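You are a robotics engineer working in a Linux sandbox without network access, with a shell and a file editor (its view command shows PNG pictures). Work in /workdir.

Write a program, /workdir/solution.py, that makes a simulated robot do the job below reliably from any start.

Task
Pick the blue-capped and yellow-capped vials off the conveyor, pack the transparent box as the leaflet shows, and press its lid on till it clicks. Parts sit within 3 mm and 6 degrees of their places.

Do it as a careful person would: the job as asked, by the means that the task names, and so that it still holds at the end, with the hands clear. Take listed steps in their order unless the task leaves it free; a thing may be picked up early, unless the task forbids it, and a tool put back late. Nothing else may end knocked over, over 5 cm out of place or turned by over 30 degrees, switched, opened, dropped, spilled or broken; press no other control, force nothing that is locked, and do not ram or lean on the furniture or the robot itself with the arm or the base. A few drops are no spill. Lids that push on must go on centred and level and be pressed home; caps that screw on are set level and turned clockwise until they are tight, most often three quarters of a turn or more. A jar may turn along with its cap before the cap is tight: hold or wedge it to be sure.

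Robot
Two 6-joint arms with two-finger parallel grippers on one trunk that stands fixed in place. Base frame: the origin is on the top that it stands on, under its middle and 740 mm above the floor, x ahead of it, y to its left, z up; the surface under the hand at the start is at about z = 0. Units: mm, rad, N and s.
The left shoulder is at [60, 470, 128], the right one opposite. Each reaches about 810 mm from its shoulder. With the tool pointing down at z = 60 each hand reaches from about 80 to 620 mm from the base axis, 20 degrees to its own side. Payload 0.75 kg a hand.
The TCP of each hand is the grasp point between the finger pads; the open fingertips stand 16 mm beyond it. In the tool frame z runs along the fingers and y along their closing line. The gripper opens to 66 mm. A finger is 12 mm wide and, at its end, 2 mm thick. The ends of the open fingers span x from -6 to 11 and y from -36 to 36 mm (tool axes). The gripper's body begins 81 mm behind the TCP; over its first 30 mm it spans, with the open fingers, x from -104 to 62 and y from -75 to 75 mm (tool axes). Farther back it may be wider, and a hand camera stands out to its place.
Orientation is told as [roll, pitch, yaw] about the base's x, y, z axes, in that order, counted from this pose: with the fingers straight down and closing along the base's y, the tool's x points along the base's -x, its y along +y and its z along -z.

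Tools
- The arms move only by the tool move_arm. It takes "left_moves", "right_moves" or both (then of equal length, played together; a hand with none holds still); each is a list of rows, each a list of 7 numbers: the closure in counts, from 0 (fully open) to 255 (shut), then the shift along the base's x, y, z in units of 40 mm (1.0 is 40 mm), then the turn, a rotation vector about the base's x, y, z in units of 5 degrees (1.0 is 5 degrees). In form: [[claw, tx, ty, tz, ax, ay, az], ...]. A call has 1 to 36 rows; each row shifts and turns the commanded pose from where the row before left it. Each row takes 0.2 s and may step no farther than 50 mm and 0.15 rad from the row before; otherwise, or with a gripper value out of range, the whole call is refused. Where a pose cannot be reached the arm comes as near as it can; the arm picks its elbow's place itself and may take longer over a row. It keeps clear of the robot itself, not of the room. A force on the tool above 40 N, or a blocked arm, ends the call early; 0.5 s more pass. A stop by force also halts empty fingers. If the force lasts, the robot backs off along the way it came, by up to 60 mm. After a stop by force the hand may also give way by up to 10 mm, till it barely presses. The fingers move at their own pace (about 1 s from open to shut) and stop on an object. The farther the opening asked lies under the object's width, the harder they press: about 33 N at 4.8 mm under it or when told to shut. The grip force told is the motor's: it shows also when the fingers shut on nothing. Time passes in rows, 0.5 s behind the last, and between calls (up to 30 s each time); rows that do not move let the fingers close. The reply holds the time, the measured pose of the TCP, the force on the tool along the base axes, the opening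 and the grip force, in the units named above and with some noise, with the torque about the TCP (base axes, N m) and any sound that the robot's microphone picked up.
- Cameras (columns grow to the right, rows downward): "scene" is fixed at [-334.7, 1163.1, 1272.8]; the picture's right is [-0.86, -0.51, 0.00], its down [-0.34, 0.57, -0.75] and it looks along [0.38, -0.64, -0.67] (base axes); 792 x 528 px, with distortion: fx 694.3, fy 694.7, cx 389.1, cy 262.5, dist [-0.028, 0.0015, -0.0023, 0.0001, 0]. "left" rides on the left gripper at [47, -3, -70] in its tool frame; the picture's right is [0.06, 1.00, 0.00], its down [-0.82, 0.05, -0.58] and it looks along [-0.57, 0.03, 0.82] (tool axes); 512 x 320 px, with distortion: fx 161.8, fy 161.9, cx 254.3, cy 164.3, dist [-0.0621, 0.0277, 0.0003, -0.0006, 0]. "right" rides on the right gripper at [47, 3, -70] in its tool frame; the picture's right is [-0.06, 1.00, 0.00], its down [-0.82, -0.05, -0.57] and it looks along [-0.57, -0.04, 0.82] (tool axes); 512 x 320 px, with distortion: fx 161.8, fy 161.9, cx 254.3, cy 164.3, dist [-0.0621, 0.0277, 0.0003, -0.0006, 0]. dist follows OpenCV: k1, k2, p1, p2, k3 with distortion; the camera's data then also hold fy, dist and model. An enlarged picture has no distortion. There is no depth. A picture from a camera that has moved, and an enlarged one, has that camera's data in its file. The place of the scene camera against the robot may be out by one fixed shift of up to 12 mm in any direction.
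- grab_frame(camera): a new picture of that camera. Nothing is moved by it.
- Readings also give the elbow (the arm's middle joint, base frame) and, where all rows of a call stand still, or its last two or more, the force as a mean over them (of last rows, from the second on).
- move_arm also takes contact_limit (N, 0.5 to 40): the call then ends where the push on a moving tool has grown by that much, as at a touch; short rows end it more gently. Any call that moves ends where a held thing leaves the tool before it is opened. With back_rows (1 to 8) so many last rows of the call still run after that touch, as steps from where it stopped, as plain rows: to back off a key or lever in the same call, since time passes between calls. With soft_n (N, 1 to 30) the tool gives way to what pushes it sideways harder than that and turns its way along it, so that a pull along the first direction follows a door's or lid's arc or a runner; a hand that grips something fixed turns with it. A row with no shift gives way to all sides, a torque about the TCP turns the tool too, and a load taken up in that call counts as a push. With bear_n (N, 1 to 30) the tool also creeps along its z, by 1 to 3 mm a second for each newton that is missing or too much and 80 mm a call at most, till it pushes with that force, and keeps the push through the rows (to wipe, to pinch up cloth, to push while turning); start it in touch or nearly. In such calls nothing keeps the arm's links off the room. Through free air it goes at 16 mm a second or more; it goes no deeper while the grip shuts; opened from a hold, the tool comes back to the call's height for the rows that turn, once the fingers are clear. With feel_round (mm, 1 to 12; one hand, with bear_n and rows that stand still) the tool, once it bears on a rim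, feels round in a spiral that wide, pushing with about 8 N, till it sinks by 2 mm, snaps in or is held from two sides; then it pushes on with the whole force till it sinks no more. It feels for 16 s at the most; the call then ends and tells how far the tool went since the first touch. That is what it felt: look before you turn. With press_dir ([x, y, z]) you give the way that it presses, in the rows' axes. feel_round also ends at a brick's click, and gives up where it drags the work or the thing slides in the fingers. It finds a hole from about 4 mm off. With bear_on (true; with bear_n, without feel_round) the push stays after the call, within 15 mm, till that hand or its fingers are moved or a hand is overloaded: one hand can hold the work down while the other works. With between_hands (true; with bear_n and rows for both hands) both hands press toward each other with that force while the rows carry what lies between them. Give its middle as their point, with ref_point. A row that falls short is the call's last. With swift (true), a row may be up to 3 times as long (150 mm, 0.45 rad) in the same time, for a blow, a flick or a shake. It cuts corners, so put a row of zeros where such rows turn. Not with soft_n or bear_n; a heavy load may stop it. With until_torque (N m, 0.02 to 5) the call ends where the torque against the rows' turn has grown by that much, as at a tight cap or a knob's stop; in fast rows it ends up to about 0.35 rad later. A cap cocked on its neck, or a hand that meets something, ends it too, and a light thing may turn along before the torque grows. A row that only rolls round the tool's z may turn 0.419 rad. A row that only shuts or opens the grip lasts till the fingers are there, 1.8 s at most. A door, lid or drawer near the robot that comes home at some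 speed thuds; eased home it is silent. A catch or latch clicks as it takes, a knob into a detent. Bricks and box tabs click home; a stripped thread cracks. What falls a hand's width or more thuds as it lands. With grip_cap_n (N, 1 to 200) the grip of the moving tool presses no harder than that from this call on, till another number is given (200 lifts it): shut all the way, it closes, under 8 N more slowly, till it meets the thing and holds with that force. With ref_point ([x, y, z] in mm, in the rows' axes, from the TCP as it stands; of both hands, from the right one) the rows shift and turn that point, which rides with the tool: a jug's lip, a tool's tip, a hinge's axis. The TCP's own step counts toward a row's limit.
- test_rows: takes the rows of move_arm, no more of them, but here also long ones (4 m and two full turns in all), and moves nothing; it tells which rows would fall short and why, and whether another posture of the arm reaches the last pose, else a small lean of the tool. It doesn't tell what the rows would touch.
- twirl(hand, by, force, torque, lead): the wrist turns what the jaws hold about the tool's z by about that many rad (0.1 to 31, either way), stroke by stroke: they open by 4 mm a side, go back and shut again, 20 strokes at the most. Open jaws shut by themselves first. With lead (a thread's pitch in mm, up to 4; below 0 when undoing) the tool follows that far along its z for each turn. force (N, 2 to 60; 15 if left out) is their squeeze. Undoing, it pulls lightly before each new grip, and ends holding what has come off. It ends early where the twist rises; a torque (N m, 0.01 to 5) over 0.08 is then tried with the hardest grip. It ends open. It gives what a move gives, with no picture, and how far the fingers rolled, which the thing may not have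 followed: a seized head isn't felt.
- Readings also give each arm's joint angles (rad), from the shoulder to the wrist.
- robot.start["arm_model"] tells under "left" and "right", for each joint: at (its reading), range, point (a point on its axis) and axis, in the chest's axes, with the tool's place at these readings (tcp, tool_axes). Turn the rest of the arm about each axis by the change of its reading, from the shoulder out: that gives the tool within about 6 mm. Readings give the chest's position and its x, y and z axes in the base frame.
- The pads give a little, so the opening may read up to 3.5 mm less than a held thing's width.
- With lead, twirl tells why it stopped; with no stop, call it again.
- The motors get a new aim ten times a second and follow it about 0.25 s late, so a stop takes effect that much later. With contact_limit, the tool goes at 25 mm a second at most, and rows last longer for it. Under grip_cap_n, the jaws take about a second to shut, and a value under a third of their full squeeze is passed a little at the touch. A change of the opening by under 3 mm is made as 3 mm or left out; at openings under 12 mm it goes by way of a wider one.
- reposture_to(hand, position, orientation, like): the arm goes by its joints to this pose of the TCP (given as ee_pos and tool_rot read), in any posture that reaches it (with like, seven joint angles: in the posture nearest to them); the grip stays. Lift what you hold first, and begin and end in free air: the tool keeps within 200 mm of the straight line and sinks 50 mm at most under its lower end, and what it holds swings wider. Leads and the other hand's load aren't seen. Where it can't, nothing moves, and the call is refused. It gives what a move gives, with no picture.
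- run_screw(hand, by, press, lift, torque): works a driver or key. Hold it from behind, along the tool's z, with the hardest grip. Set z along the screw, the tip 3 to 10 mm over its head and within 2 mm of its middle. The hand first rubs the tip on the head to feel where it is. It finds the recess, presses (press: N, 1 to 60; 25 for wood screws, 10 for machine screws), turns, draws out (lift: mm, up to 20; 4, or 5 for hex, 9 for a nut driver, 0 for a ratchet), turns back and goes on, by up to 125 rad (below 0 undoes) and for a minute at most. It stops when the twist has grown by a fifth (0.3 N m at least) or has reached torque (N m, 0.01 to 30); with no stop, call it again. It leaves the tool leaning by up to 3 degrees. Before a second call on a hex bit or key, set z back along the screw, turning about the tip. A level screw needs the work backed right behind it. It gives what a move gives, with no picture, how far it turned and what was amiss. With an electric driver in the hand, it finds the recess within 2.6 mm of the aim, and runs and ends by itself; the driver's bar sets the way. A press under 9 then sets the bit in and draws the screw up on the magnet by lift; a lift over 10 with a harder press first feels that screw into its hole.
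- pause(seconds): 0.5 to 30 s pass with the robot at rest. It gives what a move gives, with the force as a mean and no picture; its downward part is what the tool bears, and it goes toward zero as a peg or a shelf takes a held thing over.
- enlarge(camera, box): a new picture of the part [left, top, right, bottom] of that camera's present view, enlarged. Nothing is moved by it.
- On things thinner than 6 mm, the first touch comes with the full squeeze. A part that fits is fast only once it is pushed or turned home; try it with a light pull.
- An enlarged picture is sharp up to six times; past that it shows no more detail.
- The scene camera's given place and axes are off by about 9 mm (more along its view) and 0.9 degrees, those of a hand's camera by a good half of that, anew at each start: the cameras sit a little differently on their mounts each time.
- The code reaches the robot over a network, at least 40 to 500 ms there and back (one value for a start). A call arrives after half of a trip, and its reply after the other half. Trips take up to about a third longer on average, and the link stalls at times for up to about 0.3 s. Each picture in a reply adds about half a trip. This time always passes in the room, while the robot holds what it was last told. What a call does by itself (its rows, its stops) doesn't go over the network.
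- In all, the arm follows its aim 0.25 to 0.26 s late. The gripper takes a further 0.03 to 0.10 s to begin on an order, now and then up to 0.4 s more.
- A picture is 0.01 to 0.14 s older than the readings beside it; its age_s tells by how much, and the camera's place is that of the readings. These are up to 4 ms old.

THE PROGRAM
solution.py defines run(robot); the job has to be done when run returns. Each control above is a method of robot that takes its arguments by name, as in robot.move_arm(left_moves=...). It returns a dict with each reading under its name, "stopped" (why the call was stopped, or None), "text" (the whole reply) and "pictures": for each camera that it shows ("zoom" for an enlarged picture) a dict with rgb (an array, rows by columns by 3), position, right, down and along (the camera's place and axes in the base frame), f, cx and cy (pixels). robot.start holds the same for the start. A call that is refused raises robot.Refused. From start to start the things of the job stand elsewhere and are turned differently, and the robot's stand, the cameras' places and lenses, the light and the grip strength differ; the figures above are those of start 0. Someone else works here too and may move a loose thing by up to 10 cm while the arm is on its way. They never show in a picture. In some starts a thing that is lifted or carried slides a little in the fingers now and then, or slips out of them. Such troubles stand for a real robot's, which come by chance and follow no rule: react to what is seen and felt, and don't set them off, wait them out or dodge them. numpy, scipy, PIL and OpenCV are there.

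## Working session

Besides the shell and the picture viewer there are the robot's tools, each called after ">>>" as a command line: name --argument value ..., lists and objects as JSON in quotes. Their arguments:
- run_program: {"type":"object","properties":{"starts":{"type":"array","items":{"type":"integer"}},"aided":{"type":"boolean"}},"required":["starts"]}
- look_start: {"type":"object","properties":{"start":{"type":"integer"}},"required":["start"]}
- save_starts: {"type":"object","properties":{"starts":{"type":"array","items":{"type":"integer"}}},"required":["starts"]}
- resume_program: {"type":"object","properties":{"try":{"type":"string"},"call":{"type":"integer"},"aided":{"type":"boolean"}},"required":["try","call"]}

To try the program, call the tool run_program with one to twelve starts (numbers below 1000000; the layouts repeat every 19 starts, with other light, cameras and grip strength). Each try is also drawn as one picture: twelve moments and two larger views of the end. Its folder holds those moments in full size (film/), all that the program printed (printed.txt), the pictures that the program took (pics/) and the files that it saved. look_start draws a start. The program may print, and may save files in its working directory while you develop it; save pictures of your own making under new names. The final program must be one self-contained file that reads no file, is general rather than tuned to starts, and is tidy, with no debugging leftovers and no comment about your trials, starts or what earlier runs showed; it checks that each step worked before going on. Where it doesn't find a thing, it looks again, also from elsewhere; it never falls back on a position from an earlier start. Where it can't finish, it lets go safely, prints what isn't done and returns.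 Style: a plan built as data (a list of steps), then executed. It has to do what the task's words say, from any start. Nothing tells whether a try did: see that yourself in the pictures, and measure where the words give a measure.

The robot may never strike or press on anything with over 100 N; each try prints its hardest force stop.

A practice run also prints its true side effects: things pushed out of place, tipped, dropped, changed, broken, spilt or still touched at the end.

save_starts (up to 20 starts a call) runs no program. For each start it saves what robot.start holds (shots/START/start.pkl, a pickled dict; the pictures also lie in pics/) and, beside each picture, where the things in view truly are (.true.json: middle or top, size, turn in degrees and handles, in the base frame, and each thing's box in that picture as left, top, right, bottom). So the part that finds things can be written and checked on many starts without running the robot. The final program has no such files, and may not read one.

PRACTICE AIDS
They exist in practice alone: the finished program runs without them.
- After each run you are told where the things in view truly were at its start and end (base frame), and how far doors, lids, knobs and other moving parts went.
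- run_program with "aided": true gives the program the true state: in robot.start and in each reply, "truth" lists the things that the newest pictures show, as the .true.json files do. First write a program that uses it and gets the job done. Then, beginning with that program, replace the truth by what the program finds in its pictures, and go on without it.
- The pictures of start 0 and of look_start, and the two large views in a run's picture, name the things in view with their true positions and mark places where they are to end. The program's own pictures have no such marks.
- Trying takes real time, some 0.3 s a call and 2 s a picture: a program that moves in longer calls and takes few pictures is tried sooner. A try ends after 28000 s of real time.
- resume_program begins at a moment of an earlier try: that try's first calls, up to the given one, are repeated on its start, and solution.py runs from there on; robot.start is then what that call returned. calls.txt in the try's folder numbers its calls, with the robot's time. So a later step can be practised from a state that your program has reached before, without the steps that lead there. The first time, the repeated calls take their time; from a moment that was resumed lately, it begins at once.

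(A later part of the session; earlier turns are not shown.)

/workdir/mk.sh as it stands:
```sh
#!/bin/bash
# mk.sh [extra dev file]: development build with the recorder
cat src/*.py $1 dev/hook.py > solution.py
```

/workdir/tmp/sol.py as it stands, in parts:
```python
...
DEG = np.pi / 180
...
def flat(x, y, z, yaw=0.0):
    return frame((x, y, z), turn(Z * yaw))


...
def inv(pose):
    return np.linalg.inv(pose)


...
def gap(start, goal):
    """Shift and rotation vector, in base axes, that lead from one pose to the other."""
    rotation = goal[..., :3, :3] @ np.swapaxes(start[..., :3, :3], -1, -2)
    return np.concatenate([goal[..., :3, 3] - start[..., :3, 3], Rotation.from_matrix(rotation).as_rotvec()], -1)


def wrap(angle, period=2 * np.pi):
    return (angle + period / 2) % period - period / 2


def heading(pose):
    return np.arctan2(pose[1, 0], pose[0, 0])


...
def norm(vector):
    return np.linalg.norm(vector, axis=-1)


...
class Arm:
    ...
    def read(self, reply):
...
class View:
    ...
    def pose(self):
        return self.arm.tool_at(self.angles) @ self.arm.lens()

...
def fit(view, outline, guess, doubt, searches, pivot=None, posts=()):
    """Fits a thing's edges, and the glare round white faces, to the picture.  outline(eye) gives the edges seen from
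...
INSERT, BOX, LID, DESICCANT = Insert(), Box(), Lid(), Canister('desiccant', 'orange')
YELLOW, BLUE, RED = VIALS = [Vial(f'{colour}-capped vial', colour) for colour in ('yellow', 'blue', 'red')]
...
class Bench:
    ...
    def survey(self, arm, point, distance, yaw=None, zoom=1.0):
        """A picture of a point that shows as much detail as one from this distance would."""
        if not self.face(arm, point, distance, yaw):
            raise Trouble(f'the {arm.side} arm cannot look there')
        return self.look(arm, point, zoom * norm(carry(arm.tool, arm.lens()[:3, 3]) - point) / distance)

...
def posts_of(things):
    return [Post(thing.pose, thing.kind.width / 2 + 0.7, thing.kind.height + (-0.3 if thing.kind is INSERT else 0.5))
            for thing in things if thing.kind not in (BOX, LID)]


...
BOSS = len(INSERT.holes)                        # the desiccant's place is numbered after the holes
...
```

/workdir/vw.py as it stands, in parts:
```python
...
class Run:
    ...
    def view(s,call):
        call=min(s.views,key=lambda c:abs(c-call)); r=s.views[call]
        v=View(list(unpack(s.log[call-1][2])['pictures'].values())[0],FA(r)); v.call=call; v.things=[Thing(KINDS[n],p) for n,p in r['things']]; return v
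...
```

```bash
cd /workdir && cat > tmp/rel6.py <<'EOF'
import sys,re,time; sys.path.insert(0,'/workdir')
from vw import *
np.set_printoptions(precision=2,suppress=True,linewidth=200)
for run in sys.argv[1:]:
    R=Run(run)
    for c in sorted({f[0] for f in R.fits if f[2]=='clear_rim'}):
        v=R.view(c); box0=[t for t in v.things if t.kind is BOX][0]; ins=[t for t in v.things if t.kind is INSERT][0]
        box=fit(v,BOX.clear_rim,box0.pose,(4,4,2,0.3,0.3,1),[6,3,2,2],box0.pose)
        cen=box.pose@flat(0,0,BOX.floor,wrap(heading(ins.pose)-heading(box0.pose)+np.pi/2,2*np.pi)//np.pi*np.pi)
        t0=time.time(); offs=[]; q=[]
        for t in v.things:
            if not isinstance(t.kind,Round) or t.kind is RED: continue
            g=cen@inv(ins.pose)@t.pose
            posts=posts_of(o for o in v.things if o is not t)
            f=fit(v,t.kind.outline,g,(3,3,0.1,0.02,0.02,0.01),[5,3,2,2],g,posts)
            offs.append(gap(g,f.pose)[:2]); q.append((round(float(f.share),2),f.count))
        g=cen; f=fit(v,INSERT.openings,g,(3,3,0.1,0.02,0.02,1),[5,3,2,2],g,posts_of(o for o in v.things if o is not ins))
        offs=np.array(offs)
        print(R.name,c,'vials mean',offs[:-1].mean(0),'sd',offs[:-1].std(0),'worst %.2f'%norm(offs).max(),'des',offs[-1],'openings',gap(g,f.pose)[:2],'minq',min(q),min(x[1] for x in q),'%.1fs'%(time.time()-t0))
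EOF
python3 tmp/rel6.py 051_705 $(ls runs | grep ^049)
```

```text
051_start705 426 vials mean [-1.49 -0.59] sd [0.46 0.9 ] worst 2.43 des [-1.97 -0.39] openings [-1.6  -0.12] minq (0.46, 61) 55 0.2s
051_start705 428 vials mean [-1.61 -0.42] sd [0.44 0.78] worst 2.44 des [-1.95 -0.52] openings [-1.28 -0.25] minq (0.48, 62) 57 0.3s
051_start705 439 vials mean [-1.54 -0.48] sd [0.46 0.82] worst 2.60 des [2.6  0.13] openings [-1.39 -0.14] minq (0.46, 61) 53 0.3s
051_start705 451 vials mean [ 0.04 -0.19] sd [0.45 0.73] worst 2.96 des [ 2.89 -0.62] openings [ 0.39 -0.01] minq (0.48, 63) 53 0.2s
049_start636 425 vials mean [-0.82  0.12] sd [0.65 0.76] worst 1.78 des [-1.27  0.52] openings [-1.02 -0.12] minq (0.48, 60) 49 0.2s
049_start637 424 vials mean [-0.91 -0.41] sd [0.67 0.99] worst 2.24 des [-2.2  -0.42] openings [-1.08 -0.36] minq (0.54, 71) 49 0.2s
049_start638 421 vials mean [ 1.39 -0.14] sd [0.56 0.73] worst 2.43 des [1.81 0.1 ] openings [ 1.24 -0.31] minq (0.55, 73) 45 0.2s
049_start639 435 vials mean [-0.51  0.25] sd [0.84 0.77] worst 2.28 des [-0.48  0.13] openings [-0.65  0.09] minq (0.45, 59) 49 0.2s
049_start640 433 vials mean [-1.74 -0.21] sd [0.42 0.84] worst 2.51 des [-1.76 -0.93] openings [-1.34 -0.34] minq (0.42, 52) 52 0.2s
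049_start640 445 vials mean [0.15 0.17] sd [0.4  0.66] worst 3.36 des [2.79 1.87] openings [0.71 0.29] minq (0.44, 58) 49 0.2s
049_start641 439 vials mean [-0.67 -0.22] sd [0.37 0.97] worst 1.81 des [-1.58 -0.22] openings [-0.96 -0.16] minq (0.51, 67) 49 0.2s
049_start642 434 vials mean [ 0.61 -0.72] sd [0.44 0.71] worst 2.24 des [ 0.62 -1.57] openings [ 1.02 -1.25] minq (0.42, 55) 53 0.2s
049_start642 448 vials mean [ 0.51 -0.29] sd [0.52 0.7 ] worst 1.69 des [-1.15  0.98] openings [ 0.6  -0.52] minq (0.41, 54) 53 0.2s
049_start643 433 vials mean [-0.6  -0.61] sd [0.53 0.81] worst 2.31 des [-0.65 -0.09] openings [-0.76 -0.83] minq (0.45, 57) 49 0.2s
049_start644 437 vials mean [0.51 0.74] sd [0.86 1.05] worst 2.55 des [0.22 1.04] openings [0.5  0.61] minq (0.45, 59) 53 0.2s
049_start645 416 vials mean [ 0.11 -0.14] sd [0.6  0.75] worst 1.79 des [-0.9  -0.12] openings [-0.41 -0.05] minq (0.55, 72) 47 0.3s
049_start646 417 vials mean [0.59 1.37] sd [0.43 0.82] worst 2.81 des [0.3 2.1] openings [0.51 1.47] minq (0.45, 60) 49 0.3s
049_start646 432 vials mean [0.31 0.21] sd [0.64 0.64] worst 3.42 des [-0.44 -3.39] openings [0.3  0.26] minq (0.42, 55) 42 0.2s
049_start647 439 vials mean [0.5  0.44] sd [0.51 0.69] worst 1.46 des [-0.29  0.05] openings [0.2  0.56] minq (0.6, 81) 45 0.3s
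```

```bash
cd /workdir && cat mkres.py; ls dev; ls tmp | head -80; cat dev/exp_rel*.py 2>/dev/null | head -40
```

```text
# mkres.py run step [experiment file]: build a solution that resumes at that step
import sys,pickle,base64,zlib,subprocess
ck=pickle.load(open(f'/workdir/runs/{sys.argv[1]}/ck.pkl','rb')); k=int(sys.argv[2]); call,blob=ck[k]
open('/workdir/tmp/res.py','w').write((open(sys.argv[3]).read() if len(sys.argv)>3 else '')+f'\nRESUME = ({k}, {base64.b64encode(zlib.compress(blob))!r})\n')
subprocess.run(['/workdir/mk.sh','tmp/res.py']); print('resume at call',call)
e_novials.py
e_shape.py
e_views.py
hook.py
stage1.py
stage2.py
006_start0.pkl
006_start0.png
006_start18.pkl
006_start18.png
Ts.pkl
band.pkl
bias.npy
cal.pkl
cv.py
dr.py
exp_c.py
exp_off.py
exp_sv.py
insp022.pkl
lay.pkl
lids.pkl
lidstat.py
moves.py
play.pkl
rel.py
rel2.py
rel3.py
rel4.py
rel5.py
rel6.py
res.py
sc0.png
sc12.png
sc16.png
sc4.png
sc8.png
shape.pkl
sol.py
st022.txt
st1.pkl
st2.pkl
v.png
v1.png
v615.png
vials.pkl
views.pkl
x1.py
x2.py
x3.py
x4.py
```

```bash
cd /workdir && cat tmp/exp_c.py tmp/exp_off.py; grep -n "RESUME\|EXPERIMENT\|experiment" dev/hook.py; sed -n '/^def run/,$p' dev/hook.py
```

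```text
def EXPERIMENT(job):
    global GREATEST_DRIFT
    GREATEST_DRIFT = 0.5
    job.centring_looks = iter(np.array([0, 20, 0, 20]) * DEG)
    _centre(job)
def EXPERIMENT(job):
    bench = job.bench
    middle = job.insert.place + Z * 40
    for arm in bench.arms:
        for distance, yaw in ((230, 0), (290, 0), (260, -30 * arm.sign)):
            bench.face(arm, middle, distance, heading(bench.station) + yaw * DEG)
            for zoom in (1, 1.7):
                bench.look(arm, middle, zoom)
87:    if 'RESUME' in globals():
89:        job = _Un(_io.BytesIO(zlib.decompress(base64.b64decode(RESUME[1])))).load(); _init = _Job.__init__
90:        _Job.__init__ = lambda s, r: s.__dict__.update(job.__dict__); del PLAN[:RESUME[0]]
91:        if 'EXPERIMENT' in globals(): PLAN[:] = [Step('experiment', EXPERIMENT)]
def run(robot):
    global Job
    rec = _STATE['rec'] = _Rec(robot); t = _time.time(); c = _time.process_time()
    if 'RESUME' in globals():
        import base64, zlib
        job = _Un(_io.BytesIO(zlib.decompress(base64.b64decode(RESUME[1])))).load(); _init = _Job.__init__
        _Job.__init__ = lambda s, r: s.__dict__.update(job.__dict__); del PLAN[:RESUME[0]]
        if 'EXPERIMENT' in globals(): PLAN[:] = [Step('experiment', EXPERIMENT)]
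    try: _real_run(rec)
    except Exception: print(_tb.format_exc()[-700:])
    finally:
        _pk.dump((_pack(robot.start), rec.log), open('rec.pkl', 'wb')); _pk.dump(_CK, open('ck.pkl', 'wb')); _pk.dump((_VIEWS, _FITS), open('views.pkl', 'wb')); open('log.txt', 'w').write('\n'.join(_LOG) + '\n')
        print('real %.0f s, cpu %.0f s, calls %d, pictures %d' % (_time.time() - t, _time.process_time() - c, len(rec.log), sum(n in ('grab_frame', 'enlarge') for n, _, _ in rec.log)))
_wrap(Hands, 'draw_out', lambda s, r, arm: _say('  drawn to', s.origin[:3, 3], '%.0f' % (heading(s.origin) / DEG), arm.force))
_wrap(Hands, 'slide', lambda s, r, thing, shift: _say('  slid', r.side, shift))
_wrap(Hands, 'straddle', lambda s, r, arm, thing, grasp, opening: _say('  astride miss', (inv(r) @ arm.tool)[:3, 3], 'lean %.0f' % _lean(r)))
_ogrip = Arm.grip
def _ngrip(s, width):
    before = s.tool; _ogrip(s, width)
    if _CK.get('centring'): _say('    grip', width, 'w', s.width, 'tool moved', (inv(before @ PINCH) @ s.tool @ PINCH)[:3, 3])
Arm.grip = _ngrip
_ocentre = [s for s in PLAN if s.title.startswith('centre')][0]
def _centre(job):
    _CK['centring'] = True; n = len(_FITS)
    try: _ocentre.action(job)
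    finally:
        _CK['centring'] = False
        for c in sorted({f[0] for f in _FITS[n:] if f[1] == 'box'}):
            F = {f[1]: f for f in _FITS[n:] if f[0] == c}; P = {k: _VIEWS[c]['pose'] @ f[3] for k, f in F.items()}
            _say('  DRIFT', c, _VIEWS[c]['side'], gap(P['box'], P['insert'])[:2], '%.2f' % (wrap(heading(P['insert']) - heading(P['box']), np.pi) / DEG), 'handle', gap(P['box'], P['desiccant'])[:2], [(round(f[4], 2), f[5]) for f in F.values()])
PLAN[PLAN.index(_ocentre)] = _ocentre._replace(action=_centre)
```

```bash
cd /workdir && python3 - <<'EOF'
p='dev/hook.py'; s=open(p).read()
s=s.replace("gap(P['box'], P['desiccant'])[:2], [","gap(P['box'], P.get('desiccant', P['box']))[:2], [")
open(p,'w').write(s)
EOF
cat > tmp/exp_b.py <<'EOF'
def EXPERIMENT(job):
    bench = job.bench
    desiccant = job.packed[BOSS]
    middle = desiccant.place + Z * DESICCANT.height / 2
    for arm in bench.arms[::-1]:
        for yaw in (-120, -90, -60, -20, 0, 20, 60, 90, 120):
            try:
                view = bench.survey(arm, middle, 270, heading(bench.station) - arm.sign * yaw * DEG, 1.6)
            except Trouble:
                continue
            fit(view, BOX.clear_rim, bench.box.pose, (4, 4, 2, 0.3, 0.3, 1), [6, 3, 2, 2], bench.box.pose)
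EOF
python3 mkres.py 051_start705 17 tmp/exp_b.py; python3 mkres.py 049_start637 17 tmp/exp_b.py;  python3 mkres.py 051_start705 17 tmp/exp_b.py
```

```text
resume at call 424
resume at call 422
resume at call 424
```

>>> resume_program --try "051_start705" --call 424

```text
start 705: the program ran to its end; ended at 786 s after 37 calls; force stops 0; side effects: none; picture: runs/052_start705/film.png
truly, at the start (base frame, mm): vial insert middle [168.0, 186.0, 19.0], turned 114.0 degrees; blue-capped sample vial middle [421.0, 290.0, 74.0], turned 39.0 degrees; blue-capped sample vial middle [426.0, 176.0, 74.0], turned -102.0 degrees; yellow-capped solvent vial middle [425.0, 115.0, 74.0], turned -135.0 degrees; blue-capped sample vial middle [435.0, 65.0, 74.0], turned -12.0 degrees; blue-capped sample vial middle [435.0, -5.0, 74.0], turned -50.0 degrees; yellow-capped solvent vial middle [432.0, -84.0, 74.0], turned 125.0 degrees; blue-capped sample vial middle [435.0, -135.0, 74.0], turned -86.0 degrees; blue-capped sample vial middle [434.0, -246.0, 74.0], turned -117.0 degrees; yellow-capped solvent vial middle [434.0, -307.0, 74.0], turned -138.0 degrees; blue-capped sample vial middle [430.0, -375.0, 74.0], turned -101.0 degrees; blue-capped sample vial middle [420.0, -474.0, 74.0], turned 30.0 degrees; yellow-capped solvent vial middle [424.0, -517.0, 74.0], turned 10.0 degrees; desiccant canister middle [485.0, -415.0, 16.0], turned -62.0 degrees; transparent lid middle [254.0, -430.0, 16.0], turned -28.0 degrees; red-capped sample vial middle [434.0, -184.0, 74.0], turned -134.0 degrees
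truly, at the end (base frame, mm): vial insert middle [273.0, -125.0, 23.0], turned 90.0 degrees; blue-capped sample vial middle [313.0, -38.0, 31.0], turned -6.0 degrees; blue-capped sample vial middle [231.0, -40.0, 31.0], turned -147.0 degrees; yellow-capped solvent vial middle [272.0, -38.0, 31.0], turned -180.0 degrees; blue-capped sample vial middle [231.0, -80.0, 31.0], turned -71.0 degrees; blue-capped sample vial middle [313.0, -80.0, 31.0], turned -65.0 degrees; yellow-capped solvent vial middle [273.0, -79.0, 31.0], turned 140.0 degrees; blue-capped sample vial middle [231.0, -212.0, 31.0], turned -126.0 degrees; blue-capped sample vial middle [231.0, -170.0, 31.0], turned -132.0 degrees; yellow-capped solvent vial middle [272.0, -211.0, 31.0], turned -94.0 degrees; blue-capped sample vial middle [314.0, -212.0, 31.0], turned -41.0 degrees; blue-capped sample vial middle [313.0, -170.0, 31.0], turned 60.0 degrees; yellow-capped solvent vial middle [272.0, -171.0, 31.0], turned 54.0 degrees; desiccant canister middle [272.0, -125.0, 38.0], turned -1.0 degrees; transparent lid middle [254.0, -430.0, 16.0], turned -28.0 degrees; large transparent box middle [274.0, -125.0, 31.0], turned -90.0 degrees
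real 41 s, cpu 2 s, calls 37, pictures 18
```

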